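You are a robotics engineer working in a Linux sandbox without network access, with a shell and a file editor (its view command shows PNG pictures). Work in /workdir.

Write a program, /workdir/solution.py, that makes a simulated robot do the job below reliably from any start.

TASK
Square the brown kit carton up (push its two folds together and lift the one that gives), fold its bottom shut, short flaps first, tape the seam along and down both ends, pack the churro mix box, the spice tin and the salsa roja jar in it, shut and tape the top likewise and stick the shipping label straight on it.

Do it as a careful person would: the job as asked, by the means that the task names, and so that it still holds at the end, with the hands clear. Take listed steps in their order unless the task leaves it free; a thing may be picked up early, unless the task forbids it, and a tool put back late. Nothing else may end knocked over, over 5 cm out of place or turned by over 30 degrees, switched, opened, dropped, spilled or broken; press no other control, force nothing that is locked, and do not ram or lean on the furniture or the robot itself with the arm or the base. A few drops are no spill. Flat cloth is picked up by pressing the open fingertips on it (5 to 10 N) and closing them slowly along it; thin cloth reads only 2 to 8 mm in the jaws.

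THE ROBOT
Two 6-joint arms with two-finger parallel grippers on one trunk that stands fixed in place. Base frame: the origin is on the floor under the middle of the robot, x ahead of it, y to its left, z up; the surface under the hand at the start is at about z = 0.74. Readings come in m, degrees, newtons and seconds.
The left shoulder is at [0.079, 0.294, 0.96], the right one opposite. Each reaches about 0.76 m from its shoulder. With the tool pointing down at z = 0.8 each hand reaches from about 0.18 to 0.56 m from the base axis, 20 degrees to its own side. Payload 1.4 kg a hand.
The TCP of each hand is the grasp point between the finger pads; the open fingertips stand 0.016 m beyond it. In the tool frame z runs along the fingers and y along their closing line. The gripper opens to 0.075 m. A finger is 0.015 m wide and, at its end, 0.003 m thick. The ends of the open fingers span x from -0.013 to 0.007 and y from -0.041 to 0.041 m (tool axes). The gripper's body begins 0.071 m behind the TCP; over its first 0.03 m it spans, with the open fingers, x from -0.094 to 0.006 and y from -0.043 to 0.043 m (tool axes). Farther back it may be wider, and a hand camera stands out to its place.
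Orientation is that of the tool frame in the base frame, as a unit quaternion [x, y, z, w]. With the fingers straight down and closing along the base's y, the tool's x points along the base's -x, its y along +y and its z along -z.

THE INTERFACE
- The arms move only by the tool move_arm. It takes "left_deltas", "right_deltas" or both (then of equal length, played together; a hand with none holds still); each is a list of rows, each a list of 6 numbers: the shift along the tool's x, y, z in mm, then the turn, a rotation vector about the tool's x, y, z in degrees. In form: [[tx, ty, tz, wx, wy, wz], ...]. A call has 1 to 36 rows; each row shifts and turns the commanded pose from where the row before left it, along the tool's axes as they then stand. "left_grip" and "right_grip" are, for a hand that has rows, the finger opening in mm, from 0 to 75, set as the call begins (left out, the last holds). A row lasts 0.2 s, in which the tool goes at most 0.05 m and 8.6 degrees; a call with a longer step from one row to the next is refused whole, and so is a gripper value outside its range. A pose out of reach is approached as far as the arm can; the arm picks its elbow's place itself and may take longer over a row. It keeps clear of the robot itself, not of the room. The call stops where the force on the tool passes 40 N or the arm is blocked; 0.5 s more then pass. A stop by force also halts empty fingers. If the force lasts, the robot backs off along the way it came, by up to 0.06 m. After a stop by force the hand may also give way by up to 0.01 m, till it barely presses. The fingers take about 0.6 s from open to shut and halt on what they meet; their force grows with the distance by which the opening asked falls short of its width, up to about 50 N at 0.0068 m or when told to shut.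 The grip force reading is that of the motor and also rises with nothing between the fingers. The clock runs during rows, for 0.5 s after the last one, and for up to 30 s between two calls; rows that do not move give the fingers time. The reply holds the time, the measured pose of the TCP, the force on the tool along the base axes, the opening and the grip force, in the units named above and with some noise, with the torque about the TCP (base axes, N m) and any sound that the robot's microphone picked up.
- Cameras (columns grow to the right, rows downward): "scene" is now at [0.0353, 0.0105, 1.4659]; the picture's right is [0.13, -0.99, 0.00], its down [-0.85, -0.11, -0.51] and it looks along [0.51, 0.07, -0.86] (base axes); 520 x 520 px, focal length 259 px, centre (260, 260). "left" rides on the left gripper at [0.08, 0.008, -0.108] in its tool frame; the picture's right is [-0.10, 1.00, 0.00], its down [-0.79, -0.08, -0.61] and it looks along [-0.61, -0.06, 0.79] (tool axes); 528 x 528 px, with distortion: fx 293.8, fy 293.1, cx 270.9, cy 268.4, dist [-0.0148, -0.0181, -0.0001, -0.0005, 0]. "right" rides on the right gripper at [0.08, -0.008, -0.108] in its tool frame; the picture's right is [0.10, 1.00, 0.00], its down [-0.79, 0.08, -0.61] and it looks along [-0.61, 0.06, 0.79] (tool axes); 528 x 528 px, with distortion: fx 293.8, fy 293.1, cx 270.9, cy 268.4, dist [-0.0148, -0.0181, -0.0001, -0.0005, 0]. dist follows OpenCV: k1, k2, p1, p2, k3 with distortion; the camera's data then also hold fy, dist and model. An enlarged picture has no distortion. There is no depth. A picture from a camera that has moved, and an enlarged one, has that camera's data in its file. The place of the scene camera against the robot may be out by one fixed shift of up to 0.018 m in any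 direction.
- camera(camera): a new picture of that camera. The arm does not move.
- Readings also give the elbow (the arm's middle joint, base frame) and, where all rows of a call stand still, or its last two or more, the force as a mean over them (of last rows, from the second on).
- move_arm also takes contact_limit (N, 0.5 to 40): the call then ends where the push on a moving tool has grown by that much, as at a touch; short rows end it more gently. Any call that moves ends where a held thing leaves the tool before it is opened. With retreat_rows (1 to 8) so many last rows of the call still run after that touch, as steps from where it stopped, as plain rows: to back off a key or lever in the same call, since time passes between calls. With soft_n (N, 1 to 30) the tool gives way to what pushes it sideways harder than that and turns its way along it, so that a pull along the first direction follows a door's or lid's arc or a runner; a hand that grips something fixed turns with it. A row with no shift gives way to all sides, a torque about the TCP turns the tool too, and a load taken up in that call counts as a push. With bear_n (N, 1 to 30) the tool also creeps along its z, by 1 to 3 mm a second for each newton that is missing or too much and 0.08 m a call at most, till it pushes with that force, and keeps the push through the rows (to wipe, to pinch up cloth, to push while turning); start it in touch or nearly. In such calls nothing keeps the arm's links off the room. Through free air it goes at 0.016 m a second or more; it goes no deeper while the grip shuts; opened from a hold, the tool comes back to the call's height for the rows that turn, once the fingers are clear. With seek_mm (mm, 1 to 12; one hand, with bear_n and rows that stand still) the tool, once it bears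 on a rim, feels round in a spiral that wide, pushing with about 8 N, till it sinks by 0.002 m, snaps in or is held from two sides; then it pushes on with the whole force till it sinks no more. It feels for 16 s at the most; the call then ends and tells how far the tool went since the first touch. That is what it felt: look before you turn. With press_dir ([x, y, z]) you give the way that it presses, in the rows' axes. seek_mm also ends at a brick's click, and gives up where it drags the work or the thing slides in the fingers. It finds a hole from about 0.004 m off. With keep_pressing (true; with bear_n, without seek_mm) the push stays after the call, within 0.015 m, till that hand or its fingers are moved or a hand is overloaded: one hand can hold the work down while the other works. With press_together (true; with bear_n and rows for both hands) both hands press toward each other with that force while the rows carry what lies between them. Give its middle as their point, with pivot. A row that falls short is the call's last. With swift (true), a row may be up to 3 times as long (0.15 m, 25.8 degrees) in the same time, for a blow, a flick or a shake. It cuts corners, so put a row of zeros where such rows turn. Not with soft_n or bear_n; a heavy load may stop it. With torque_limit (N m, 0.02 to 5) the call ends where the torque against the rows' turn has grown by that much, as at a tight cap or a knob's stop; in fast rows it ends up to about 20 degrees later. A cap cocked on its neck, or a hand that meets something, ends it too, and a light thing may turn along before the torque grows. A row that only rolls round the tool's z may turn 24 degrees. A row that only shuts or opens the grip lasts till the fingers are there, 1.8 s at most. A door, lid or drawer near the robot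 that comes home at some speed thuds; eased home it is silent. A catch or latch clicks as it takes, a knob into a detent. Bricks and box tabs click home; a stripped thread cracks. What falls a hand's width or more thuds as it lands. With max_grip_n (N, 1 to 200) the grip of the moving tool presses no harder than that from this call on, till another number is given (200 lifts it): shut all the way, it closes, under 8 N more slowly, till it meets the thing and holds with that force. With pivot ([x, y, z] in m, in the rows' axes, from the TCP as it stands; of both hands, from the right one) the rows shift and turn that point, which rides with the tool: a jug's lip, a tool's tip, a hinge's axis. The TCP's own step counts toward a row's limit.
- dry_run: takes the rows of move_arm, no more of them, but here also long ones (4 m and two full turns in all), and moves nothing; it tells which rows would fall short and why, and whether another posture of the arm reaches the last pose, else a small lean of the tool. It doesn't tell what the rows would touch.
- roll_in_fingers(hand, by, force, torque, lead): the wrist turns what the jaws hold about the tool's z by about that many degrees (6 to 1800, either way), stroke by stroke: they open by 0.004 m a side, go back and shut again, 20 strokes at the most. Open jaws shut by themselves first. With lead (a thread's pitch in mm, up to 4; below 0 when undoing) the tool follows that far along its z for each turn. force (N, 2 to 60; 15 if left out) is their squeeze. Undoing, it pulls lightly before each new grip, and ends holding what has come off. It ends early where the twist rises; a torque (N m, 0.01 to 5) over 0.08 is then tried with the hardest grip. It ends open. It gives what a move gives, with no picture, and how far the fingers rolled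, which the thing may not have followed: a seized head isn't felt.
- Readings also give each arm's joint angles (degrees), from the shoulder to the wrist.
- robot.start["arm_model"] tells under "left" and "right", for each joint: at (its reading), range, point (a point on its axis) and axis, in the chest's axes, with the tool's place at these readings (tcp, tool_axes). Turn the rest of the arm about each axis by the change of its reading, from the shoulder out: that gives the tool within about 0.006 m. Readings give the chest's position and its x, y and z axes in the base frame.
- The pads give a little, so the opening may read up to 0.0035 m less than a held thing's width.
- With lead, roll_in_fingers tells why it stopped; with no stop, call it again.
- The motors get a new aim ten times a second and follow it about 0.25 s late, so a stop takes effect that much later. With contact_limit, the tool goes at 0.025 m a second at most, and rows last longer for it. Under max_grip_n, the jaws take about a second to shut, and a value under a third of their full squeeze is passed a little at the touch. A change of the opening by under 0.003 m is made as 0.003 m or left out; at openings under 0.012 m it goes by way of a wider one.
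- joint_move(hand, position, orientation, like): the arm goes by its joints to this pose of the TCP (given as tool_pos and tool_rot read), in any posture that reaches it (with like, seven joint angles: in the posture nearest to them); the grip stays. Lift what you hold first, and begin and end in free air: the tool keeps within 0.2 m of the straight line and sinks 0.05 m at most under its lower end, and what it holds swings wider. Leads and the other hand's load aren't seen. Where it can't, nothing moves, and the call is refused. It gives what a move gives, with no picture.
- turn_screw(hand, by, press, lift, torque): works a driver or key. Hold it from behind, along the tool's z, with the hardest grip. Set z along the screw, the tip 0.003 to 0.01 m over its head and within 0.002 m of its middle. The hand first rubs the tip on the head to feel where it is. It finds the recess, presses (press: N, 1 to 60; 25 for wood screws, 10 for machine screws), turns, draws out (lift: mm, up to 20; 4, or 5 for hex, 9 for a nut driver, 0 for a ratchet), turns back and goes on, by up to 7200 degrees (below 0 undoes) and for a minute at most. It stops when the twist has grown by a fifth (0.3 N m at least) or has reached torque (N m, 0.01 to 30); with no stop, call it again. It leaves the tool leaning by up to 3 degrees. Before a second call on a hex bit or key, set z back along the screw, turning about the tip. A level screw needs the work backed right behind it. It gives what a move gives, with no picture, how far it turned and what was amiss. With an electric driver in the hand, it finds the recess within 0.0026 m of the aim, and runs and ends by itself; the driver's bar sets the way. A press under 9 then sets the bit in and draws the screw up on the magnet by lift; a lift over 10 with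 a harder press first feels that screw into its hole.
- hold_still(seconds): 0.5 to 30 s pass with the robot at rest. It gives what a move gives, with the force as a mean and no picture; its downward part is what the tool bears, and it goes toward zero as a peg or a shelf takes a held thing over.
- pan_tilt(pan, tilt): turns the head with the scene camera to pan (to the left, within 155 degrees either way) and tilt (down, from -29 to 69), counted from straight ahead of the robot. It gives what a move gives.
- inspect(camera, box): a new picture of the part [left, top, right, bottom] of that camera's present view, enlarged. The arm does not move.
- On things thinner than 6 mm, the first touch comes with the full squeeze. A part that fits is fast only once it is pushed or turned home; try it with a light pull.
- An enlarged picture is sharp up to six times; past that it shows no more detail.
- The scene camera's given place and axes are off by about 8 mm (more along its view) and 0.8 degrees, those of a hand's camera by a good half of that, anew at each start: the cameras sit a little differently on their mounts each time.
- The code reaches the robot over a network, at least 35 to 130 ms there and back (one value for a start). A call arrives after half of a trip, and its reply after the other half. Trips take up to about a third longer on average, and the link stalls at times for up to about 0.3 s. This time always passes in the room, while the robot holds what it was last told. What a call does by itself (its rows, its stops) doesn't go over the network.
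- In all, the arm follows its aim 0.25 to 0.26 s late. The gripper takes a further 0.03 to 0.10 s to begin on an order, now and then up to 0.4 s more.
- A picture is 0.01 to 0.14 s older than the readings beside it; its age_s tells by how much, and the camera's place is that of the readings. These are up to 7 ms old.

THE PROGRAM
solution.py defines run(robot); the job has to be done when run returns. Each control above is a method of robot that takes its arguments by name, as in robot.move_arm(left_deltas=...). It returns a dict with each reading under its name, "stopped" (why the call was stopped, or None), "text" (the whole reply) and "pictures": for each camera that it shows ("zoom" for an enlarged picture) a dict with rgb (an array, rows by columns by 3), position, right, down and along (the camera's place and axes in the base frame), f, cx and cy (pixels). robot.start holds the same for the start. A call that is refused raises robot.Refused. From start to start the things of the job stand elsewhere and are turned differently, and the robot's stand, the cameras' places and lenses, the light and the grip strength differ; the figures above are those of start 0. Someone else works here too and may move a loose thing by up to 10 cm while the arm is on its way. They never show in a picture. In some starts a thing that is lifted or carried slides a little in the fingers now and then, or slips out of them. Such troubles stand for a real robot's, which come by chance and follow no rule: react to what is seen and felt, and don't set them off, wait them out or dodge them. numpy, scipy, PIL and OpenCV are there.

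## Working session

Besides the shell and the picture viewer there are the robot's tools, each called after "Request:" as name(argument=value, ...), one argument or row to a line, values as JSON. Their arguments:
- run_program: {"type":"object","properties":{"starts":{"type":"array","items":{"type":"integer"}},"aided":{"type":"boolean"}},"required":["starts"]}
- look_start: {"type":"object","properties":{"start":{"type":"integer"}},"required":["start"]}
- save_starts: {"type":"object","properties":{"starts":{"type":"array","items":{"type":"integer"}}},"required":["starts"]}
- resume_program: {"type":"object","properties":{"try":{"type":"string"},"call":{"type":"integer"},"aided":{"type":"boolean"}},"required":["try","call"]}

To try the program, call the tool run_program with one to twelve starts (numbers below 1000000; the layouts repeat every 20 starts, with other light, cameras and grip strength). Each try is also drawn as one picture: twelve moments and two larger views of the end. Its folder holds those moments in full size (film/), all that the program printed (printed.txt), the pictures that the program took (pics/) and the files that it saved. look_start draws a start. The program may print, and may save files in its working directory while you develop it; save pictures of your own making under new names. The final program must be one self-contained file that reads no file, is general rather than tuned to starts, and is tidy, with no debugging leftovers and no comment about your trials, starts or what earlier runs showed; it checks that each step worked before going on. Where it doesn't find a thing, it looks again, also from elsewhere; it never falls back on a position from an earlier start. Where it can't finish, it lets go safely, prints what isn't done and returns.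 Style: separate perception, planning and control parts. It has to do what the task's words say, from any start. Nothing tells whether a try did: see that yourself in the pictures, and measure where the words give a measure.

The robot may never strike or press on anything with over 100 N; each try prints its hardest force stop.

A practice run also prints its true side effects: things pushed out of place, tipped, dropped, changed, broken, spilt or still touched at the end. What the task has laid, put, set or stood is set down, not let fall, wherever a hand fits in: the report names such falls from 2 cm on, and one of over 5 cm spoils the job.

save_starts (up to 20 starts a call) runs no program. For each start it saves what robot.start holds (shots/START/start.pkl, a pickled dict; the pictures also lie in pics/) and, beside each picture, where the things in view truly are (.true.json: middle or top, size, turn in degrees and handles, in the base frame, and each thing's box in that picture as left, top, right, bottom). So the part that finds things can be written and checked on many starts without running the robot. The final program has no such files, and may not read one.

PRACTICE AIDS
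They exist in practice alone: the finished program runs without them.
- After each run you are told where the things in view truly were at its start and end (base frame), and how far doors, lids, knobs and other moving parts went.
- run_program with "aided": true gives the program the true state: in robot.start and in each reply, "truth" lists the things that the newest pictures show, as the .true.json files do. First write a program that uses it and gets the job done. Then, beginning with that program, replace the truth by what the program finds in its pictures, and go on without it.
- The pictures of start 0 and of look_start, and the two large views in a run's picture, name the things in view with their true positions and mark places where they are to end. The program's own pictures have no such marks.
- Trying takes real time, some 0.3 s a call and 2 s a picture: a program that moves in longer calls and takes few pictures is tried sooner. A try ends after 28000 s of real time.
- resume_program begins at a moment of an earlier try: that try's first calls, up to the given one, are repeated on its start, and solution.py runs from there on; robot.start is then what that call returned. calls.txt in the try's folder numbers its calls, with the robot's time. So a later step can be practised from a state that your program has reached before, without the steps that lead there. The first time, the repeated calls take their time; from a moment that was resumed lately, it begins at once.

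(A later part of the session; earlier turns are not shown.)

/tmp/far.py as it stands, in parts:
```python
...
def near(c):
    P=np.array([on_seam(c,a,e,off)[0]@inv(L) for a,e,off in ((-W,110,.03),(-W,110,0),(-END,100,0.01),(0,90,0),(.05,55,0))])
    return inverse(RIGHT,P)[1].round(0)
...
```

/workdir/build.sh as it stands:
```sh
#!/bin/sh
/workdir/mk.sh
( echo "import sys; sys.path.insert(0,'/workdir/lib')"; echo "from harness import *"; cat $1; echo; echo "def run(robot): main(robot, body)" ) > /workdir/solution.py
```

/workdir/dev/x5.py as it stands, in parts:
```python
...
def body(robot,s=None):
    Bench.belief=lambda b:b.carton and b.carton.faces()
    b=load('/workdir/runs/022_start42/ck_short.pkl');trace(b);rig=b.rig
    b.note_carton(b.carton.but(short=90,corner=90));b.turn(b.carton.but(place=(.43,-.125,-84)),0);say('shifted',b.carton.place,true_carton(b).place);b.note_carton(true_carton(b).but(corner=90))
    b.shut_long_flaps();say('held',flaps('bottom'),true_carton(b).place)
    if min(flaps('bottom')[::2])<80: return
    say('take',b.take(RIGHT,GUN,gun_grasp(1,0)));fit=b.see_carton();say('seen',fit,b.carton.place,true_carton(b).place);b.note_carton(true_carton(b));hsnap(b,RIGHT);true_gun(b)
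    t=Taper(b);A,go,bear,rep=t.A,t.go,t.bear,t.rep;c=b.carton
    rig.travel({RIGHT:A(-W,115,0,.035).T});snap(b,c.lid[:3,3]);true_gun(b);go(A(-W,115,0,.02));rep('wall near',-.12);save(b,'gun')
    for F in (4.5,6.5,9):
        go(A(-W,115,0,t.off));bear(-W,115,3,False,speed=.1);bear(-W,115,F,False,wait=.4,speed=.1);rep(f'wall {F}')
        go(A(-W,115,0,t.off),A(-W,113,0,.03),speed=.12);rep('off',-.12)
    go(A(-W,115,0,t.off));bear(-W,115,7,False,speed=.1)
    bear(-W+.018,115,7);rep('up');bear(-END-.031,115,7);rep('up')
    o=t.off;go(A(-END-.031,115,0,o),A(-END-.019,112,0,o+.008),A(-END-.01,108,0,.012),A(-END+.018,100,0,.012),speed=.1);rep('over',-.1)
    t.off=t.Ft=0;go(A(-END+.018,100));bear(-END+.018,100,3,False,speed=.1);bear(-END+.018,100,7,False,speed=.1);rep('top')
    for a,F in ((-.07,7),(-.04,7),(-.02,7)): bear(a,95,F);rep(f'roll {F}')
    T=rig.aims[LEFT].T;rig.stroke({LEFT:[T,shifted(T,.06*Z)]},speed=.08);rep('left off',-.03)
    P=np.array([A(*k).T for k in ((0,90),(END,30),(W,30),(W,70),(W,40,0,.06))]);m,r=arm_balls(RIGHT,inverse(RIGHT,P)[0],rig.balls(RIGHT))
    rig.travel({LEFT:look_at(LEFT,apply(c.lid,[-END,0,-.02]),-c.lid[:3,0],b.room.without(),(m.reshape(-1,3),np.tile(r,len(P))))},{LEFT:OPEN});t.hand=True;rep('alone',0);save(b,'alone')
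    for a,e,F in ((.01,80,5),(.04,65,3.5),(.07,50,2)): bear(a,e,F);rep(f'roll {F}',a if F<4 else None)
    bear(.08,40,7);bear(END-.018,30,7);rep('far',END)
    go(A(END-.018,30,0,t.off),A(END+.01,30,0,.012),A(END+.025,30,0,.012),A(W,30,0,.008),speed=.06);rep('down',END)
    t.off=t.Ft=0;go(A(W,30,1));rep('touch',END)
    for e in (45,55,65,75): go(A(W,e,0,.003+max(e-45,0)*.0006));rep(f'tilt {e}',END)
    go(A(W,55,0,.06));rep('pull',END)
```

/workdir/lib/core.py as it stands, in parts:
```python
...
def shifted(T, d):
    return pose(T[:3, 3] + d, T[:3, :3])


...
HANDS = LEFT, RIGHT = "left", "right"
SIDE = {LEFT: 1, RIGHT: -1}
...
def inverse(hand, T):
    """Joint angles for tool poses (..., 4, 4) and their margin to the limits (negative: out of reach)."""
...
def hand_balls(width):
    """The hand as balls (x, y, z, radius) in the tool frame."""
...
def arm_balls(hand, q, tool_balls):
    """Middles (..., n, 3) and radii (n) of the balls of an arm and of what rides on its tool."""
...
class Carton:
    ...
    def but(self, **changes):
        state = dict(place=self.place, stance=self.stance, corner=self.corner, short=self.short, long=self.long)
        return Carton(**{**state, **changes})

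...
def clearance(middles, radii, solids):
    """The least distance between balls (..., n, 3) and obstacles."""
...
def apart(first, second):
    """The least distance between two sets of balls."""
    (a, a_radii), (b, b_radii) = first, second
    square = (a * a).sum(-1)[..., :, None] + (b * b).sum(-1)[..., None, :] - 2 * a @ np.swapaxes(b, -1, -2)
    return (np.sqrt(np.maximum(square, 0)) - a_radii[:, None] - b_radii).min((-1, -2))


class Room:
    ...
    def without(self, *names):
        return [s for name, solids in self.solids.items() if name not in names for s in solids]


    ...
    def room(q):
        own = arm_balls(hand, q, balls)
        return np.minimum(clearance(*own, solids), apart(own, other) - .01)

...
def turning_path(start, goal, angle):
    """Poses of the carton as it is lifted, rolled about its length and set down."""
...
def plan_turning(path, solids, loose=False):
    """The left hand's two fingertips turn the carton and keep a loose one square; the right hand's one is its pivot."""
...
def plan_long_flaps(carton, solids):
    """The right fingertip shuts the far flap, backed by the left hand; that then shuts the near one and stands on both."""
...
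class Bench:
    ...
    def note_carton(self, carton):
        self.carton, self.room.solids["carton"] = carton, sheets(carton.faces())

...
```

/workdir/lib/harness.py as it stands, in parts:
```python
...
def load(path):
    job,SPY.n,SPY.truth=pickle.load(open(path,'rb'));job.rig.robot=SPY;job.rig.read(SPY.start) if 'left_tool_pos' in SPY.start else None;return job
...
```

```bash
cd /workdir && cat src/50_room.py src/60_rig.py lib/harness.py
```

```text
# ======================================================================================
# Planning: clearance and routes
# ======================================================================================

NO_BALLS = np.zeros((0, 4))
PEDESTAL = [(pose([0, 0, .9]), np.array([.06, .06, .6])), (pose([.03, .01, 1.5]), np.array([.09, .12, .09]))]


class Aim:
    """A tool pose, with the force that a point of the tool is to exert there."""

    def __init__(self, T, force=(0, 0, 0), at=fingertip()):
        self.T, self.force, self.at = T, np.array(force, float), at

    def toward(self, other, t):
        return Aim(between(self.T, other.T, t), self.force * (1 - t) + other.force * t, other.at)


def solid(T, size, middle=(0, 0, 0)):
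    """An obstacle: a pose and half sizes."""
    return T @ pose(middle), np.asarray(size) / 2


def sheets(faces):
    """Obstacles for boards with these faces."""
    solids = []
    for a, b, c, d in faces:
        axes = frame(np.cross(b - a, d - a), b - a)
        solids.append(solid(pose((a + c) / 2, axes), [np.linalg.norm(b - a), np.linalg.norm(d - a), BOARD]))
    return solids


UNKNOWN = [solid(pose([.7, -.1, TABLE]), [1.1, 2.2, .16]), solid(pose([.9, -.2, TABLE]), [.5, 1., .62])]


def leaflet_solids(place):
    foot = planar(*place, TABLE) @ pose([0, 0, 0], rot(X, -LEAFLET_LEAN))
    return [solid(foot, [LEAFLET_SIZE[0], .06, LEAFLET_SIZE[1]], [0, .03, LEAFLET_SIZE[1] / 2])]


def thing_solids(name, T):
    if name == GUN:
        return [solid(T, [.12, .022, .034]), solid(T, [.1, .1, .058], ROLL), solid(T, [.075, .06, .058], [.21, -.02, 0]),
                solid(T, [.07, .05, .01], [.06, .02, -.024])]
    if name == LABEL:
        return [solid(T, LABEL_SIZE + [0, 0, .004])]
    return [solid(T, GOODS[name])]


def thing_balls(name, T):
    """A thing as balls, in the frame in which it has the pose T."""
    if name == GUN:
        balls = [(x, 0, 0, .017) for x in (-.045, -.015, .015, .045)]
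        balls += [(*(ROLL + .03 * heading(a)), .028) for a in range(0, 360, 45)]
        balls += [(*(p + z * Z), .012) for p in (ROLLER, (.215, -.01, 0), (.195, -.02, 0)) for z in (-.017, 0, .017)]
    else:
        size = LABEL_SIZE + .004 if name == LABEL else GOODS[name]
        radius = size.min() / 2
        balls = [(*((size / 2 - radius) * [x, y, 0]), radius) for x in (-1, 0, 1) for y in (-1, 0, 1)]
    balls = np.array(balls)
    return np.c_[apply(T, balls[:, :3]), balls[:, 3]]


def clearance(middles, radii, solids):
    """The least distance between balls (..., n, 3) and obstacles."""
    least = np.full(middles.shape[:-2], 1.)
    for T, half in solids:
        over = np.abs((middles - T[:3, 3]) @ T[:3, :3]) - half
        distance = np.sqrt((np.maximum(over, 0) ** 2).sum(-1)) + np.minimum(over.max(-1), 0)
        least = np.minimum(least, (distance - radii).min(-1))
    return least


def apart(first, second):
    """The least distance between two sets of balls."""
    (a, a_radii), (b, b_radii) = first, second
    square = (a * a).sum(-1)[..., :, None] + (b * b).sum(-1)[..., None, :] - 2 * a @ np.swapaxes(b, -1, -2)
    return (np.sqrt(np.maximum(square, 0)) - a_radii[:, None] - b_radii).min((-1, -2))


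class Room:
    """The obstacles by name."""

    def __init__(self):
        self.solids = {"table": [solid(pose([.7, -.1, TABLE - .058]), [1.1, 2.2, .1])], "robot": PEDESTAL}

    def without(self, *names):
        return [s for name, solids in self.solids.items() if name not in names for s in solids]


def ease(hand, poses, balls, solids):
    """For tool poses (..., 4, 4): the joints' margin and the clearance of the arm."""
    q, margin = inverse(hand, poses)
    clear = np.full(margin.shape, -1.)
    if (margin > 0).any():
        clear[margin > 0] = clearance(*arm_balls(hand, q[margin > 0], balls), solids)
    return margin, clear


def merit(hand, strokes, balls, solids, enough=.02):
    """For strokes (n, steps, 4, 4): positive where all steps are in reach and clear, 1 where they amply are."""
    strokes = np.asarray(strokes)
    result = np.minimum((inverse(hand, strokes)[1].min(-1) - 3) / 12, 1)
    for part in np.array_split(np.flatnonzero(result > 0), 1 + len(result) * strokes.shape[1] // 2000):
        if len(part):
            result[part] = np.minimum(result[part], ease(hand, strokes[part], balls, solids)[1].min(-1) / enough)
    return result


def joint_line(hand, a, b, step=.02):
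    """Joint angles from a to b, so close that no part of the arm jumps farther than the step."""
    travel = np.radians(np.abs(b - a)) @ [.5, .5, .4, .28, .22, .14]
    return np.linspace(a, b, 2 + int(travel / step))


def find_route(hand, start, goal, balls, solids, other):
    """Joint waypoints from start to goal that keep clear of the obstacles and of the other arm's balls."""
    def room(q):
        own = arm_balls(hand, q, balls)
        return np.minimum(clearance(*own, solids), apart(own, other) - .01)

    ends = np.array([start, goal])
    end_room, end_tools = room(ends), forward(hand, ends)

    def passable(q):
        away = np.linalg.norm(forward(hand, q)[:, None, :3, 3] - end_tools[:, :3, 3], axis=-1)
        return room(q) >= np.minimum((end_room - .003 + .15 * away).min(1), .025)

    if passable(joint_line(hand, start, goal)).all():
        return [start, goal]
    random = np.random.default_rng(0)
    near = [shifted(backed(T, back), up * Z) for T in end_tools for back in (0, .05, .1) for up in (0, .05, .11, .2)]
    q, margin = inverse(hand, np.array(near))
    nodes = np.vstack([ends, q[margin > 1], rest_angles(hand)])
    blocked = set()
    for count in (30, 80, 150):
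        mixes = start + (goal - start) * random.uniform(-.1, 1.1, (count, 6)) + random.normal(0, 1, (count, 6)) * [15, 20, 20, 25, 20, 20]
        mixes = np.clip(mixes, LIMITS[:, 0] + 3, LIMITS[:, 1] - 3)
        mixes = mixes[np.abs(inverse(hand, forward(hand, mixes))[0] - mixes).max(1) < .1]
        nodes = np.vstack([nodes, mixes[passable(mixes)]])
        cost = np.linalg.norm((nodes[:, None] - nodes) * [1.5, 1.5, 1.2, .8, .7, .5], axis=-1) + 15
        queue, done = [(cost[0, 1], 0., [0])], set()
        for _ in range(400):
            if not queue:
                break
            _, length, path = heapq.heappop(queue)
            last, leg = path[-1], tuple(path[-2:])
            if last in done or leg in blocked:
                continue
            if len(leg) == 2 and not passable(joint_line(hand, *nodes[list(leg)])).all():
                blocked.add(leg)
                continue
            if last == 1:
                return list(nodes[path])
            done.add(last)
            for k in set(range(len(nodes))) - done:
                heapq.heappush(queue, (length + cost[last, k] + cost[k, 1] * (k != 1), length + cost[last, k], path + [k]))
    raise Failure(f"no clear way for the {hand} arm")


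def rest_pose(hand):
    """Where a hand waits, out of the way and of the cameras' sight."""
    out = heading(55 * SIDE[hand])
    return pose([.06, .3 * SIDE[hand], 1.03] + .27 * out, frame(-Z + .15 * out, -out))


def rest_angles(hand):
    return inverse(hand, rest_pose(hand))[0]


# ======================================================================================
# Control: the robot, moved in true (calibrated) poses
# ======================================================================================

ROW_TIME, ROW_SHIFT, ROW_TURN, ROWS_A_CALL = .2, .048, 8.2, 36


class Stopped(Failure):
    """The robot ended a move early."""


class Load:
    """What a hand carries: its name, its pose in the tool frame, its weight and where that acts."""

    def __init__(self, name, T, weight=0., middle=(0, 0, 0)):
        self.name, self.T, self.weight, self.middle = name, T, weight, apply(T, middle)


class Rig:
    def __init__(self, robot, room):
        self.robot, self.room, self.calibration = robot, room, Calibration()
        self.reply, self.read_poses, self.readings, self.widths = {}, {}, {}, {}
        self.read(robot.start)
        self.commanded = dict(self.read_poses)
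        self.aims = {hand: Aim(self.tool(hand)) for hand in HANDS}
        self.openings = dict(self.widths)
        self.loads = {hand: None for hand in HANDS}
        self.scene = robot.start["pictures"]["scene"]

    def read(self, reply):
        self.reply = reply
        for hand in HANDS:
            self.read_poses[hand] = pose(reply[hand + "_tool_pos"], Rotation.from_quat(reply[hand + "_tool_rot"]).as_matrix())
            self.readings[hand] = np.delete(reply[hand + "_joint angles"], 2)
            exact = inverse(hand, self.read_poses[hand])[0]
            if np.abs(exact - self.readings[hand]).max() < .5:
                self.readings[hand] = exact
            self.widths[hand] = reply[hand + "_gripper_width"]

    def angles(self, hand):
        return self.readings[hand] + self.calibration.offsets[hand]

    def tool(self, hand):
        return forward(hand, self.angles(hand))

    def balls(self, hand, width=None):
        load = self.loads[hand]
        carried = thing_balls(load.name, load.T) if load else NO_BALLS
        return np.vstack([hand_balls(self.widths[hand] if width is None else width), carried])

    def body(self, hand):
        return arm_balls(hand, self.angles(hand), self.balls(hand))

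    def recalibrate(self, calibration):
        self.calibration = calibration
        self.aims = {hand: Aim(self.tool(hand)) for hand in HANDS}

    def command_for(self, hand, q, aim=None):
        """The pose to command so that the arm comes to rest at the true angles q."""
        ahead = q - self.calibration.offsets[hand]
        if self.loads[hand]:
            ahead = ahead + give(hand, q, self.loads[hand].middle, self.loads[hand].weight * Z)
        if aim is not None and aim.force.any():
            ahead = ahead + give(hand, q, aim.at, aim.force)
        return forward(hand, np.clip(ahead, LIMITS[:, 0] + .5, LIMITS[:, 1] - .5))

    def send(self, commands, openings=None, **options):
        """Plays lists of commanded poses, one per row."""
        count = max(len(poses) for poses in commands.values())
        for first in range(0, count, ROWS_A_CALL):
            call = dict(options)
            for hand, poses in commands.items():
                rows = []
                for k in range(first, min(count, first + ROWS_A_CALL)):
                    target = poses[min(k, len(poses) - 1)]
                    step = inv(self.commanded[hand]) @ target
                    rows.append(np.r_[1000 * step[:3, 3], rotation_vector(step[:3, :3])].tolist())
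                    self.commanded[hand] = target
                call[hand + "_deltas"] = rows
                if first == 0 and hand in (openings or {}):
                    self.openings[hand] = openings[hand]
                    call[hand + "_grip"] = 1000 * float(openings[hand])
            self.read(self.robot.move_arm(**call))
            if self.reply["stopped"]:
                for hand in commands:
                    self.commanded[hand], self.aims[hand] = self.read_poses[hand], Aim(self.tool(hand))
                raise Stopped(self.reply["stopped"])

    def stroke(self, paths, speed=.12, turning=35, openings=None, wait=0., **options):
        """Takes the hands through their lists of aims or poses, in step and in straight lines."""
        paths = {hand: [a if isinstance(a, Aim) else Aim(a) for a in path] for hand, path in paths.items()}
        commands = {hand: [] for hand in paths}
        last, aims = dict(self.commanded), dict(self.aims)

        def command(hand, aim):
            q, margin = inverse(hand, aim.T)
            if margin < -15:
                raise Failure(f"a pose is out of the {hand} arm's reach")
            return self.command_for(hand, q, aim)

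        for k in range(max(len(path) for path in paths.values())):
            goals = {hand: path[min(k, len(path) - 1)] for hand, path in paths.items()}
            ends = {hand: command(hand, aim) for hand, aim in goals.items()}
            spans = np.array([gap(last[hand], ends[hand]) for hand in paths]).max(0)
            count = max(1, int(np.ceil((spans / [speed, turning]).max() / ROW_TIME - .1)))
            for hand in paths:
                drift = inv(command(hand, aims[hand])) @ last[hand]
                for t in np.arange(1, count + 1) / count:
                    commands[hand].append(command(hand, aims[hand].toward(goals[hand], t)) @ between(drift, np.eye(4), t))
            last.update(ends)
            aims.update(goals)
        self.aims = aims
        rest = round(wait / ROW_TIME)
        self.send(self.paced({hand: poses + poses[-1:] * rest for hand, poses in commands.items()}), openings, **options)

    def paced(self, commands, factor=1):
        """Splits the rows that are too long."""
        result = {hand: [] for hand in commands}
        last = dict(self.commanded)
        for poses in zip(*commands.values()):
            spans = np.array([gap(last[hand], T) for hand, T in zip(commands, poses)]).max(0)
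            count = int((spans / [ROW_SHIFT, ROW_TURN]).max() / factor) + 1
            for hand, T in zip(commands, poses):
                result[hand] += [between(last[hand], T, (k + 1) / count) for k in range(count)]
                last[hand] = T
        return result

    def grip(self, openings, wait=.4, **options):
        self.send({hand: [self.commanded[hand]] * max(1, round(wait / ROW_TIME)) for hand in openings}, openings, **options)

    def pause(self, seconds):
        while seconds > .4:
            self.read(self.robot.hold_still(seconds=min(seconds, 30.)))
            seconds -= 30

    def travel(self, goals, openings=None, ignoring=()):
        """Brings the hands to their poses through free air, together where they can."""
        openings = openings or {}
        solids = self.room.without(*ignoring)
        balls = {hand: self.balls(hand, max(self.widths[hand], openings.get(hand, 0))) for hand in HANDS}
        targets = {}
        for hand, T in goals.items():
            targets[hand], margin = inverse(hand, T)
            if margin < 0:
                raise Failure(f"a pose is out of the {hand} arm's reach")
        for order in itertools.permutations(goals):
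            at, routes = {hand: self.angles(hand) for hand in HANDS}, {}
            try:
                for hand in order:
                    other = arm_balls(OTHER[hand], at[OTHER[hand]], balls[OTHER[hand]])
                    routes[hand] = find_route(hand, at[hand], targets[hand], balls[hand], solids, other)
                    at[hand] = targets[hand]
                break
            except Failure:
                if order[-1] == next(iter(goals)):
                    raise
        pace = 1 if any(self.loads[hand] for hand in goals) else 2
        rows = {hand: self.timed(hand, route, pace) for hand, route in routes.items()}
        if len(rows) == 2:
            first, second = order
            for delay in range(len(rows[first]) + 1):
                timing = {first: rows[first], second: rows[second][:1] * delay + rows[second]}
                count = max(len(q) for q in timing.values())
                timing = {hand: np.array(q + q[-1:] * (count - len(q))) for hand, q in timing.items()}
                if apart(*(arm_balls(hand, timing[hand], balls[hand]) for hand in HANDS)).min() > .03:
                    break
            rows = timing
        commands = {hand: [self.command_for(hand, q) for q in angles[1:]] for hand, angles in rows.items()}
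        self.aims.update({hand: Aim(T) for hand, T in goals.items()})
        self.send(self.paced(commands, pace), openings, **({"swift": True} if pace > 1 else {}))

    @staticmethod
    def timed(hand, route, pace):
        """The joint angles at each row of a route, slower around its corners."""
        rows = [route[0]]
        for a, b in zip(route, route[1:]):
            tools = forward(hand, np.linspace(a, b, 9))
            span = max((np.array(gap(p, q)) / [ROW_SHIFT, ROW_TURN]).max() for p, q in zip(tools, tools[1:])) * 8.3
            steps = np.ones(int(span / pace) + 1 + (pace > 1))
            steps[[0, -1]] = 1 / pace
            rows += [a + (b - a) * t for t in np.cumsum(steps) / steps.sum()]
        return rows

    def settle(self, *hands, within=.002):
        """Moves hands that stand in free air by what they still lack to their aims."""
        commands = {}
        for hand in hands:
            lack = self.aims[hand].T @ inv(self.tool(hand))
            distance, angle = gap(self.aims[hand].T, self.tool(hand))
            if distance > within or angle > 1.5:
                commands[hand] = [lack @ self.commanded[hand]]
        if commands:
            self.send(self.paced(commands))

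    def lag(self, hand):
        """From where the aimed point of the tool is to where it should be."""
        aim = self.aims[hand]
        return apply(aim.T, aim.at) - apply(self.tool(hand), aim.at)

    def lacking(self, hand, push):
        """The force along the push that would take up the hand's lag in that direction."""
        return self.lag(hand) @ push / (push @ compliance(hand, self.angles(hand), self.aims[hand].at) @ push)

    def face_table(self):
        """Turns the head, where the scene camera rides on it, to the middle of the table."""
        if "head pan, tilt" in self.robot.start:
            self.read(self.robot.pan_tilt(pan=-15, tilt=57))
            self.scene = self.robot.camera(camera="scene")["pictures"]["scene"]

    def view(self, camera, around=None):
        """A new view; the scene camera's is enlarged to the given points."""
        if around is None:
            picture = self.robot.camera(camera=camera)["pictures"][camera]
        else:
            whole = View("scene", self.scene, picture_pose(self.scene) @ self.calibration.errors["scene"])
            uv, size = whole.project(around), np.array(whole.rgb.shape[1::-1])
            low, high = np.clip(uv.min(0), 0, size - 60), np.clip(uv.max(0), 60, size)
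            picture = self.robot.inspect(camera="scene", box=[int(c) for c in (*low, *high)])["pictures"]["zoom"]
        view = View(camera, picture, picture_pose(picture))
        view.readings = dict(self.readings)
        view.mount = view.T if camera == "scene" else inv(self.read_poses[camera]) @ view.T
        view.T = self.calibration.camera_pose(view)
        for hand in HANDS:
            view.hide(*self.body(hand))
        if camera == "scene" and np.linalg.norm(view.T[:2, 3]) > .2:
            view.hide(np.linspace([0, 0, .6], [0, 0, 1.45], 30), np.full(30, .035))
            view.hide(np.array([[.03, y, 1.47] for y in (-.05, 0, .05)]), np.full(3, .06))
        return view
"""dev harness: logging, checkpoints for resume"""
import os,re,sys,time,pickle,contextlib,traceback,glob
import numpy as np, cv2
from core import *
np.set_printoptions(precision=3,suppress=True,linewidth=200)
class Spy:
    def __init__(s,robot,n=0): s.r=robot;s.start=robot.start;s.Refused=robot.Refused;s.n=n;s.truth={};s.clock=0;s.see(robot.start)
    def see(s,rep):
        s.clock=rep.get('clock',s.clock)
        t=rep.get('truth') or []
        if isinstance(t,dict): t=t.get('things',[])
        for x in t: s.truth[x['name']]=x
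    def __getattr__(s,name):
        f=getattr(s.r,name)
        def call(**k):
            try: rep=f(**k)
            finally: s.n+=1
            s.see(rep)
            if rep.get('stopped'): print('  !stopped',name,rep['stopped'])
            return rep
        return call
SPY=None;DRY=False
def start_no():
    m=re.search(r'start(\d+)',os.getcwd());return int(m.group(1)) if m else -1
def say(*a): print(f'[{SPY.n} {SPY.clock:.0f}s]',*a)
def save(job,tag):
    r=job.rig.robot;job.rig.robot=None
    pickle.dump((job,SPY.n,SPY.truth),open(f'ck_{tag}.pkl','wb'));job.rig.robot=r;say('checkpoint',tag)
def load(path):
    job,SPY.n,SPY.truth=pickle.load(open(path,'rb'));job.rig.robot=SPY;job.rig.read(SPY.start) if 'left_tool_pos' in SPY.start else None;return job
def snap(job,p,r=.2,tag=''):
    v=job.rig.view('scene',CORNERS*r*[1,1,.5]+p);cv2.imwrite(f'snap_{SPY.n:03d}{tag}.png',v.rgb[...,::-1]);return v
def tr(name,*keys):
    t=SPY.truth.get(name)
    return t and [t.get(k) for k in keys or ('centre','yaw','tilt')]
def flaps(end):
    return [SPY.truth.get(f'brown kit carton {w} {end} flap',{}).get('now') for w in WALLS]
def corner():
    for k,t in SPY.truth.items():
        if 'left wall' in k: return t['now']
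        if 'back wall' in k: return 180-t['now']
def main(robot,body):
    global SPY
    SPY=Spy(robot)
    with open('log.txt','w',buffering=1) as f, contextlib.redirect_stdout(f):
        try: body(SPY)
        except Exception: traceback.print_exc(limit=-4,file=f)
        say('end')
TRACE=None
def n0(v): return '['+' '.join('%.0f'%x if x is not None else '-' for x in v)+']'
def trace(job):
    """logs every move to trace.txt"""
    global TRACE
    TRACE=open('trace.txt','a',buffering=1);send=Rig.send
    def logged(rig,commands,*a,**k):
        names=[f.name for f in traceback.extract_stack()[:-1] if f.name not in('send','logged','main','run','<module>')][-3:]
        try: send(rig,commands,*a,**k)
        finally:
            G=job.carton.ground[:3,:3] if job.carton else np.eye(3);t=''
            for h in commands:
                A=rig.aims[h];t+=f" {h[0].upper()} lag{n0((apply(rig.tool(h),A.at)-apply(A.T,A.at))@G*1e3)} F{n0(np.array(rig.reply[h+'_contact_force'])@G)} w{rig.widths[h]*1e3:.0f}"
            c=tr('brown kit carton');end='top' if job.carton and job.carton.stance==ON_BOTTOM else 'bottom'
            snd=' '.join(re.findall(r'[^.\n]*(?:heard|ound:|microphone)[^.\n]*',rig.reply['text']))
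            if c: t+=f" | {n0(np.array(c[0])*1e3)} {c[1]:.0f} {c[2]} c{corner() or 0:.0f} {n0(flaps(end))}"
            print(f"{SPY.n} {SPY.clock:.0f}s {'/'.join(names)}{t} {snd} {rig.reply['stopped'] or ''}",file=TRACE)
    Rig.send=logged
def hsnap(job,hand,tag='h'): cv2.imwrite(f'snap_{SPY.n+1:03d}{tag}.png',job.rig.view(hand).rgb[...,::-1])
def true_carton(job):
    t=tr('brown kit carton');c=job.carton;yaw=c.place[2]+wrap(t[1]-c.place[2],180);p=np.array(t[0])[:2]
    n=heading(yaw+90)[:2];p=p+.077*n*np.sign((c.place[:2]-p)@n);return c.but(place=(p[0],p[1],yaw))
def true_gun(job):
    """corrects the load pose by the truth (gun not flat)"""
    rig=job.rig;g=SPY.truth['red tape gun'];T=rig.tool(RIGHT)@rig.loads[RIGHT].T;h,c=apply(inv(T),[g['handles'][0],g['centre']])
    a=unit([.094,.017,0]);b=unit(c-h);ax=np.cross(a,b);D=pose(h,turn(np.degrees(ax)));say('gun error',n0(h*1e3),n0(np.degrees(ax)));rig.loads[RIGHT].T=rig.loads[RIGHT].T@D
def look_at(hand,target,facing,solids,other,dist=(.45,.65)):
    r=np.random.default_rng(0);S=unit(r.normal(0,1,(20000,3)));S=S[(S@facing<-.25)&(S[:,2]<-.1)&(S[:,0]<.35)]
    P=np.array([placed(frame(s,unit(r.normal(0,1,3)))@frame(unit([-.7,0,.79]),X).T,EYE,target-r.uniform(*dist)*s) for s in S]);m=merit(hand,P[:,None],hand_balls(OPEN),solids,.03);P,S=P[m>.5],S[m>.5]
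    d=apart(arm_balls(hand,inverse(hand,P)[0],hand_balls(OPEN)),other);k=np.argmax(np.minimum(d,.05)*20-.5*np.abs(S@facing+.65));say('look',S[k],d[k]);return P[k]
def hzoom(job,hand,p,r):
    rig=job.rig
    if not hasattr(rig,'hv') or hand not in rig.hv: rig.hv={hand:rig.view(hand)}
    v=rig.hv[hand];v.readings=dict(rig.readings);v.T=rig.calibration.camera_pose(v);uv=v.project(np.array([p]))[0];d=np.linalg.norm(p-v.T[:3,3]);k=int(293*r/d);uv=np.clip(uv,k,527-k)
    pic=rig.robot.inspect(camera=hand,box=[int(uv[0]-k),int(uv[1]-k),int(uv[0]+k),int(uv[1]+k)])['pictures']['zoom'];cv2.imwrite(f'snap_{SPY.n:03d}h.png',pic['rgb'][...,::-1])
```

```bash
cd /workdir && sed -i 's/place=(.43,-.125,-84)/place=(.42,-.12,-90)/' dev/x5b.py && (echo "import harness as H"; cat dev/tape.py dev/x5b.py) > dev/x5.py && ./build.sh dev/x5.py && cat src/70_bench.py src/52_handling.py
```

```text
# ======================================================================================
# Control: keeping track of the things on the table, and carrying them
# ======================================================================================

SURE = .4  # the least fit at which a thing counts as seen


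class Bench:
    def __init__(self, robot):
        self.room = Room()
        self.rig = Rig(robot, self.room)
        self.table = None
        self.carton = None
        self.poses, self.homes = {}, {}

    def rest(self, *hands):
        self.rig.travel({hand: rest_pose(hand) for hand in hands})

    def overview(self):
        return [self.rig.view("scene", CORNERS * [.3, .24, .04] + [.5, y, TABLE + .04]) for y in (.25, -.17, -.6)]

    def survey(self):
        """Finds all things and calibrates the arms and cameras on them."""
        rig, room = self.rig, self.room
        room.solids["unknown"] = UNKNOWN
        rig.face_table()
        rig.travel({hand: rest_pose(hand) for hand in HANDS}, dict.fromkeys(HANDS, OPEN))
        views = self.overview()
        self.table, (carton, fit) = find_table(views), find_flat_carton(views)
        if fit < .2:
            raise Failure("the flat carton is not to be seen")
        carton = carton.place
        found = {name: find_thing(views, name, whereabouts(name, carton, self.table)) for name in SHAPES}
        looks = [look_poses(hand, apply(planar(*carton, TABLE), [.075 - .11 * SIDE[hand], 0, 0]), room.without(), 5)
                 for hand in HANDS]
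        for poses in zip(*looks):
            rig.travel(dict(zip(HANDS, poses)))
            views += [rig.view(hand) for hand in HANDS]
        calibration, carton, places, share = calibrate(views, carton, {n: p for n, (p, q) in found.items() if q > SURE})
        if share < .6:
            raise Failure("the cameras do not agree on the things' places")
        rig.recalibrate(calibration)
        self.table = find_table(views[:3])
        room.solids[LEAFLET] = leaflet_solids(find_leaflet(views[:3], carton)[0])
        self.note_carton(Carton(carton, corner=FLAT))
        for name in SHAPES:
            place, fit = fit_thing(views, name, places[name], (.003, .003, 2)) if name in places else (None, 0)
            if fit < SURE:
                place, fit = find_thing(views, name, whereabouts(name, carton, self.table))
            if fit < SURE * .7:
                raise Failure(f"the {name} is not to be seen")
            self.note(name, resting(name, *place))
        room.solids["feeder"] = [solid(self.poses[LABEL], FEEDER_SIZE, FEEDER_MIDDLE)]
        del room.solids["unknown"]
        self.homes = dict(self.poses)

    def note(self, name, T):
        self.poses[name], self.room.solids[name] = T, thing_solids(name, T)

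    def note_carton(self, carton):
        self.carton, self.room.solids["carton"] = carton, sheets(carton.faces())

    def see_carton(self, spread=(.02, .02, 8), **free):
        """Measures the carton with the scene camera."""
        middle = self.carton.T[:3, 3]
        carton, fit = fit_carton([self.rig.view("scene", middle + CORNERS * [.2, .22, .1])], self.carton, spread, **free)
        if fit > .2:
            self.note_carton(carton)
        return fit

    def confirm(self, name, views):
        """Whether the views show the thing about where it was; if so, its pose is refined."""
        place, fit = fit_thing(views, name, place_of(self.poses[name]), (.012, .012, 8))
        if fit > SURE:
            self.note(name, resting(name, *place))
        return fit > SURE

    def find_again(self, name):
        self.rest(*HANDS)
        place, fit = find_thing(self.overview(), name, on_table(self.table))
        if fit < SURE:
            raise Failure(f"the {name} is not to be seen")
        self.note(name, resting(name, *place))

    def take(self, hand, name, grasp):
        """Picks a thing up; false if it is not where it was or is missed."""
        rig = self.rig
        rig.travel({hand: backed(self.poses[name] @ grasp, APPROACH)}, {hand: OPEN})
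        if not self.confirm(name, [rig.view(hand)]):
            return False
        at = self.poses[name] @ grasp
        rig.stroke({hand: [backed(at, .045), at]}, wait=.2)
        if gap(rig.tool(hand), at)[0] < .012:
            rig.grip({hand: 0}, max_grip_n=SQUEEZES[name])
            if abs(rig.widths[hand] - gripped_width(name)) < .006:
                del self.room.solids[name]
                rig.loads[hand] = Load(name, inv(rig.tool(hand)) @ self.poses[name], WEIGHTS[name], ROLL * (name == GUN))
                rig.stroke({hand: [shifted(at, (.05 if name == GUN else .02) * Z)]})
                return True
        rig.grip({hand: OPEN})
        rig.stroke({hand: [backed(at, APPROACH)]})
        return False

    def put(self, hand, goal):
        """Sets what the hand holds down at the goal and backs away."""
        rig, load = self.rig, self.rig.loads[hand]
        at = goal @ inv(load.T)
        rig.travel({hand: shifted(at, (.04 if load.name == GUN else .02) * Z)})
        rig.stroke({hand: [shifted(at, -.002 * Z)]}, speed=.08)
        rig.loads[hand] = None
        rig.stroke({hand: [at]})
        rig.grip({hand: OPEN})
        self.note(load.name, rig.tool(hand) @ load.T)
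        self.note(load.name, resting(load.name, *place_of(self.poses[load.name])))
        rig.stroke({hand: [backed(at, APPROACH)]}, speed=.2)

    def carry(self, name, goals, costs, hands=HANDS):
        """Carries a thing to the best of the goals."""
        for _ in range(3):
            hand, grasp, goal = plan_transfer(name, self.poses[name], goals, costs, self.room.without(name), hands)
            self.make_way(hand)
            if self.take(hand, name, grasp):
                return self.put(hand, goal)
            self.find_again(name)
        raise Failure(f"the {name} could not be picked up")

    def make_way(self, hand):
        """Sends the other hand to its rest."""
        if gap(self.rig.tool(OTHER[hand]), rest_pose(OTHER[hand]))[0] > .05:
            self.rest(OTHER[hand])


# ======================================================================================
# Planning: looking, picking and placing
# ======================================================================================

EYE, SIGHT = np.array([.08, 0, -.108]), unit([-.27, 0, 1])  # the hand camera and its freest line of sight
APPROACH = .07
WEIGHTS = {BOX: 1.4, TIN: .7, JAR: 1.4, GUN: 4.5, LABEL: 0}
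SQUEEZES = {BOX: 12, TIN: 12, JAR: 15, GUN: 200}


def look_poses(hand, target, solids, count, distances=(.32, .45)):
    """Poses on the hand's own side from which it sees the target, with the wrist set most differently."""
    random = np.random.default_rng(0)
    sights = unit(random.normal(0, .5, (1200, 3)) * [1, 1, 0] - Z)
    poses = np.array([placed(frame(sight, heading(random.uniform(0, 360))) @ frame(SIGHT, X).T, EYE,
                             target - random.uniform(*distances) * sight) for sight in sights])
    poses = poses[SIDE[hand] * (poses[:, 1, 3] - target[1]) > 0]
    poses = poses[merit(hand, poses[:, None], hand_balls(OPEN), solids, .04) > .9]
    if len(poses) < count:
        raise Failure(f"the {hand} hand finds no place to look from")
    wrists = inverse(hand, poses)[0][:, 3:] * [1, 1, .6]
    chosen = [np.linalg.norm(wrists - wrists.mean(0), axis=1).argmin()]
    while len(chosen) < count:
        chosen.append(np.linalg.norm(wrists[:, None] - wrists[chosen], axis=-1).min(1).argmax())
    return poses[sorted(chosen, key=lambda k: wrists[k, 2])]


def gun_grasp(side, lean):
    """A grasp on the gun's handle; side 1 has the hand's camera toward the roller."""
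    return pose([.04, 0, -.004], rot(Y, -lean) @ frame(-Z, side * X))


def grasps(name):
    """Tool poses on a thing, in its frame, and how much each is disliked."""
    if name == GUN:
        choices = [(gun_grasp(side, lean), abs(lean) / 150) for side in (-1, 1) for lean in (-20, -10, 0, 10, 20, 30)]
    else:
        height = .023 - GOODS[name][2] / 2
        choices = [(pose(height * Z, frame(-Z, heading(yaw)) @ rot(X, roll) @ rot(Y, lean)), abs(lean) / 150 + abs(roll) / 25)
                   for yaw in range(0, 360, 20 if name == JAR else 180) for roll in ((0,) if name == JAR else (-10, 0, 10))
                   for lean in (-45, -30, -15, 0, 12, 24)]
    return np.array([grasp for grasp, _ in choices]), np.array([dislike for _, dislike in choices])


def handling(hand, poses, grips, solids):
    """The merit (poses, grips) of taking or leaving a thing at each pose with each grasp."""
    at = (poses[:, None] @ grips).reshape(-1, 4, 4)
    strokes = np.stack([at, at @ pose(-APPROACH * Z), pose(.04 * Z) @ at], 1)
    return merit(hand, strokes, hand_balls(OPEN), solids, .012).reshape(len(poses), len(grips))


def plan_transfer(name, start, goals, costs, solids, hands=HANDS):
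    """The best hand, grasp and goal for carrying a thing from start to one of the goals."""
    grips, dislikes = grasps(name)
    best = -np.inf, None
    for hand in hands:
        picks = handling(hand, start[None], grips, solids)[0]
        usable = [k for k in np.argsort(dislikes - picks)[:8] if picks[k] > 0]
        if usable and len(goals):
            merits = np.minimum(handling(hand, goals, grips[usable], solids), picks[usable])
            scores = np.where(merits > 0, merits - dislikes[usable] - costs[:, None], -np.inf)
            goal, grip = np.unravel_index(scores.argmax(), scores.shape)
            best = max(best, (scores.max(), (hand, grips[usable[grip]], goals[goal])), key=lambda plan: plan[0])
    if best[1] is None:
        raise Failure(f"no way to carry the {name}")
    return best[1]


def free_places(name, near, table, solids, swept, reach=.45):
    """Poses on the table at which a thing is clear of the obstacles and of the swept balls."""
    front, left, right = table
    step = .04 if name == GUN else .02
    grid = np.array([(x, y, yaw) for x in np.arange(front + .03, .66, step) for y in np.arange(right, left, step)
                     for yaw in range(0, 360, 15 if name == GUN else 45) if np.hypot(x - near[0], y - near[1]) < reach])
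    poses = np.array([resting(name, *place) for place in grid])
    balls = thing_balls(name, np.eye(4))
    middles, radii = np.einsum("nij,bj->nbi", poses[:, :3, :3], balls[:, :3]) + poses[:, None, :3, 3], balls[:, 3]
    inside = ((middles[..., :2] - radii[:, None] > [front + .015, right + .015]) & (middles[..., 1:2] + radii[:, None] < left - .015))
    keep = inside.all((1, 2))
    keep[keep] = clearance(middles[keep], radii, solids) > .02
    keep[keep] = swept.distance(middles[keep], radii) > .012
    return poses[keep]


class Swept:
    """The part of the table's plan that low-moving balls pass over."""

    def __init__(self):
        self.free = np.ones(GRID.shape[:2], np.uint8)

    @staticmethod
    def cells(points):
        return np.round((points[..., :2] - GRID[0, 0, :2]) / GRID_STEP).astype(int)

    def add(self, middles, radii, height=.048):
        middles, radii = np.reshape(middles, (-1, 3)), np.broadcast_to(radii, np.shape(middles)[:-1]).ravel()
        low = middles[:, 2] - radii < TABLE + height
        for (i, j), radius in zip(self.cells(middles[low]), radii[low]):
            cv2.circle(self.free, (int(j), int(i)), int(radius / GRID_STEP + .5), 0, -1)

    def add_strokes(self, strokes):
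        for hand, poses in strokes.items():
            self.add(*arm_balls(hand, inverse(hand, np.array(poses))[0], hand_balls(.02)))

    def add_faces(self, faces):
        for face in faces:
            cv2.fillConvexPoly(self.free, self.cells(face)[:, ::-1].astype(np.int32), 0)

    def distance(self, middles, radii):
        cells = np.clip(self.cells(middles), 0, np.array(self.free.shape) - 1)
        return (cv2.distanceTransform(self.free, cv2.DIST_L2, 5)[cells[..., 0], cells[..., 1]] * GRID_STEP - radii).min(-1)
```

Request:
resume_program(
  try="022_start42",
  call=82,
  aided=true,
)

```text
start 42: the program ran to its end; ended at 150 s after 5 calls; force stops 0; side effects: none; picture: runs/029_start42/film.png
truly, at the start (base frame, m): brown kit carton middle [0.5, -0.18, 0.742], turned -90.0 degrees; churro mix box middle [0.492, 0.045, 0.759], turned -94.0 degrees; brown kit carton inside top [0.455, -0.18, 0.818], turned -90.0 degrees; spice tin middle [0.384, 0.017, 0.756], turned -20.0 degrees; salsa roja jar middle [0.474, 0.177, 0.76], turned 121.0 degrees; shipping label middle [0.615, 0.075, 0.815], turned -90.0 degrees; brown kit carton front bottom flap middle [0.411, -0.18, 0.742], turned to 0.0 degrees (shut 90.0, open 0.0); brown kit carton left bottom flap middle [0.415, -0.145, 0.748], turned to 0.0 degrees (shut 90.0, open 0.0); brown kit carton back bottom flap middle [0.411, -0.33, 0.751], turned to 0.0 degrees (shut 90.0, open 0.0); brown kit carton left wall middle [0.5, -0.145, 0.748], turned to 2.0 degrees (shut 90.0, open 0.0); brown kit carton back wall middle [0.5, -0.33, 0.751], turned to 178.0 degrees (shut 90.0, open 0.0); brown kit carton front top flap middle [0.589, -0.18, 0.742], turned to 0.0 degrees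 (shut 90.0, open 0.0); brown kit carton left top flap middle [0.585, -0.145, 0.748], turned to 0.0 degrees (shut 90.0, open 0.0); brown kit carton back top flap middle [0.589, -0.33, 0.751], turned to 0.0 degrees (shut 90.0, open 0.0); label feeder middle [0.641, 0.075, 0.777], turned -90.0 degrees; red tape gun middle [0.529, -0.591, 0.769], turned 10.0 degrees
truly, at the end (base frame, m): brown kit carton middle [0.35, -0.118, 0.866], turned -88.0 degrees; churro mix box middle [0.588, 0.275, 0.759], turned -89.0 degrees; brown kit carton inside top [0.427, -0.115, 0.911], turned -88.0 degrees; spice tin middle [0.382, 0.293, 0.756], turned 0.0 degrees; salsa roja jar middle [0.474, 0.177, 0.76], turned 121.0 degrees; shipping label middle [0.615, 0.075, 0.815], turned -90.0 degrees; brown kit carton left wall middle [0.423, -0.007, 0.866], turned to 87.4 degrees (shut 90.0, open 0.0); brown kit carton right wall middle [0.43, -0.23, 0.866], turned to 87.4 degrees (shut 90.0, open 0.0); brown kit carton left bottom flap middle [0.423, -0.045, 0.91], turned to 94.3 degrees (shut 90.0, open 0.0); brown kit carton right bottom flap middle [0.431, -0.192, 0.912], turned to 92.4 degrees (shut 90.0, open 0.0); brown kit carton left top flap middle [0.423, -0.007, 0.782], turned to 1.2 degrees (shut 90.0, open 0.0); brown kit carton right top flap middle [0.43, -0.23, 0.782], turned to 0.0 degrees (shut 90.0, open 0.0); brown kit carton back wall middle [0.504, -0.119, 0.866], turned to 92.6 degrees (shut 90.0, open 0.0); brown kit carton front bottom flap middle [0.349, -0.118, 0.955], turned to -1.4 degrees (shut 90.0, open 0.0); brown kit carton front top flap middle [0.351, -0.118, 0.778], turned to 1.1 degrees (shut 90.0, open 0.0); brown kit carton back bottom flap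 middle [0.505, -0.119, 0.955], turned to -1.4 degrees (shut 90.0, open 0.0)
truly, parts that move: brown kit carton front bottom flap turns from 90 (shut) to 0 (open) degrees: 0 at the start, -1.4 to 0 on the way, -1.4 at the end; brown kit carton left bottom flap turns from 90 (shut) to 0 (open) degrees: 0 at the start, 0 to 94.4 on the way, 94.3 at the end; brown kit carton back bottom flap turns from 90 (shut) to 0 (open) degrees: 0 at the start, -1.4 to 0 on the way, -1.4 at the end; brown kit carton left wall turns from 90 (shut) to 0 (open) degrees: 2 at the start, 2 to 91.6 on the way, 87.4 at the end; brown kit carton back wall turns from 90 (shut) to 0 (open) degrees: 178 at the start, 88.4 to 178 on the way, 92.6 at the end; brown kit carton front top flap turns from 90 (shut) to 0 (open) degrees: 0 at the start, 0 to 1.2 on the way, 1.1 at the end; brown kit carton left top flap turns from 90 (shut) to 0 (open) degrees: 0 at the start, 0 to 1.2 on the way, 1.2 at the end; brown kit carton back top flap turns from 90 (shut) to 0 (open) degrees: 0 at the start, 0 to 0 on the way, 0 at the end
```

```bash
cd /workdir && ./lg 029 42; ./tr 029 start42
```

```text
[87 150s] shifted [0.422 -0.124 -84.801] [0.427 -0.115 -88]
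Traceback most recent call last:
 File "solution.py" line 28 in body
 b.shut_long_flaps;say'held'flaps'bottom'true_cartonb.place
 File "/workdir/lib/core.py" line 1855 in shut_long_flaps
 rig.travel{LEFT: back[0] RIGHT: far[0]} {LEFT: FOLDING_GAP RIGHT: 0}
 File "/workdir/lib/core.py" line 1515 in travel
 routes[hand] = find_routehand at[hand] targets[hand] balls[hand] solids other
 File "/workdir/lib/core.py" line 964 in find_route
 raise Failuref"no clear way for the {hand} arm"
core.Failure: no clear way for the left arm
[87 150s] end
83 145s body/turn/travel L lag[-2 0 0] F[-0 0 1] w60 R lag[1 -1 -2] F[0 -0 2] w0 | [340 -103 866] -98 90 c92 [-1 92 -1 94]  
84 147s body/turn/stroke L lag[2 0 1] F[-5 -3 -0] w60 R lag[-1 -3 0] F[6 0 -2] w0 | [339 -102 867] -98 90 c89 [-1 92 -1 94]  
85 148s body/turn/stroke L lag[1 -0 3] F[-7 -1 1] w60 R lag[0 0 2] F[5 1 1] w0 | [350 -118 867] -88 90 c87 [-1 92 -1 94]  
86 150s body/turn/stroke L lag[1 1 -3] F[1 2 -1] w60 R lag[-0 0 -0] F[-2 0 -0] w0 | [350 -118 866] -88 90 c87 [-1 92 -1 94]  
```

```bash
cd /workdir && cat > /tmp/t1.py <<'E'
import sys; sys.path.insert(0,'/workdir/lib')
from harness import *
b,_,_=pickle.load(open('/workdir/runs/022_start42/ck_short.pkl','rb'))
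b.note_carton(b.carton.but(short=90,corner=90));goal=b.carton.but(place=(.42,-.12,-90))
path=turning_path(b.carton,goal,0);poses,sc=plan_turning(path,b.room.without('carton'),True)
at={h:inverse(h,shifted(poses[h][-1],-SIDE[h]*.03*path[-1][:3,0]))[0] for h in HANDS}
b.note_carton(b.carton.but(place=(.427,-.115,-88)))
plan,score=plan_long_flaps(b.carton,b.room.without('carton'));print(score)
(far,fp),back,(near,npush)=plan
for n,h,T in (('back',LEFT,back[0]),('back1',LEFT,back[1]),('far',RIGHT,far[0]),('near',LEFT,near[0])):
    q=inverse(h,T)[0];print(n,q.round(),T[:3,3],T[:3,2],T[:3,0],{k:round(float(clearance(*arm_balls(h,q,hand_balls(.06)),s)),3) for k,s in b.room.solids.items() if k in('carton','robot','table')})
print(at)
for h in HANDS: print(clearance(*arm_balls(h,at[h],hand_balls(.06)),b.room.without()))
print(apart(arm_balls(LEFT,inverse(LEFT,back[0])[0],hand_balls(.06)),arm_balls(RIGHT,inverse(RIGHT,far[0])[0],hand_balls(.0))))
print(apart(arm_balls(LEFT,inverse(LEFT,back[0])[0],hand_balls(.06)),arm_balls(RIGHT,at[RIGHT],hand_balls(.0))))
E
python /tmp/t1.py
```

```text
0.14854502375904755
back [ 77.  32.  92.  28. 157.  60.] [ 0.301 -0.114  0.935] [ 0.939  0.033 -0.342] [-0.342 -0.012 -0.94 ] {'table': 0.145, 'robot': 0.008, 'carton': 0.029}
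back1 [ 73.  31.  91.  23. 155.  51.] [ 0.332 -0.113  0.953] [ 0.939  0.033 -0.342] [-0.342 -0.012 -0.94 ] {'table': 0.163, 'robot': 0.025, 'carton': -0.002}
far [ 8. 54. 37. 77. 60. 72.] [ 0.546 -0.113  0.976] [ 0.105  0.523 -0.846] [-0.505  0.761  0.407] {'table': 0.189, 'robot': 0.188, 'carton': -0.009}
near [ 52.   6. 108.  19.  87. -33.] [ 0.349 -0.046  0.991] [ 0.412 -0.619 -0.668] [ 0.091  0.758 -0.646] {'table': 0.191, 'robot': 0.098, 'carton': 0.016}
{'left': array([ 17.148,  29.84 , 121.355, -18.932,  22.633, -39.99 ]), 'right': array([-21.993,  25.075, 124.76 ,  13.328,  15.254, -42.056])}
0.02131304838250859
0.015405746302019054
0.018922303640902985
0.06621715265326251
```

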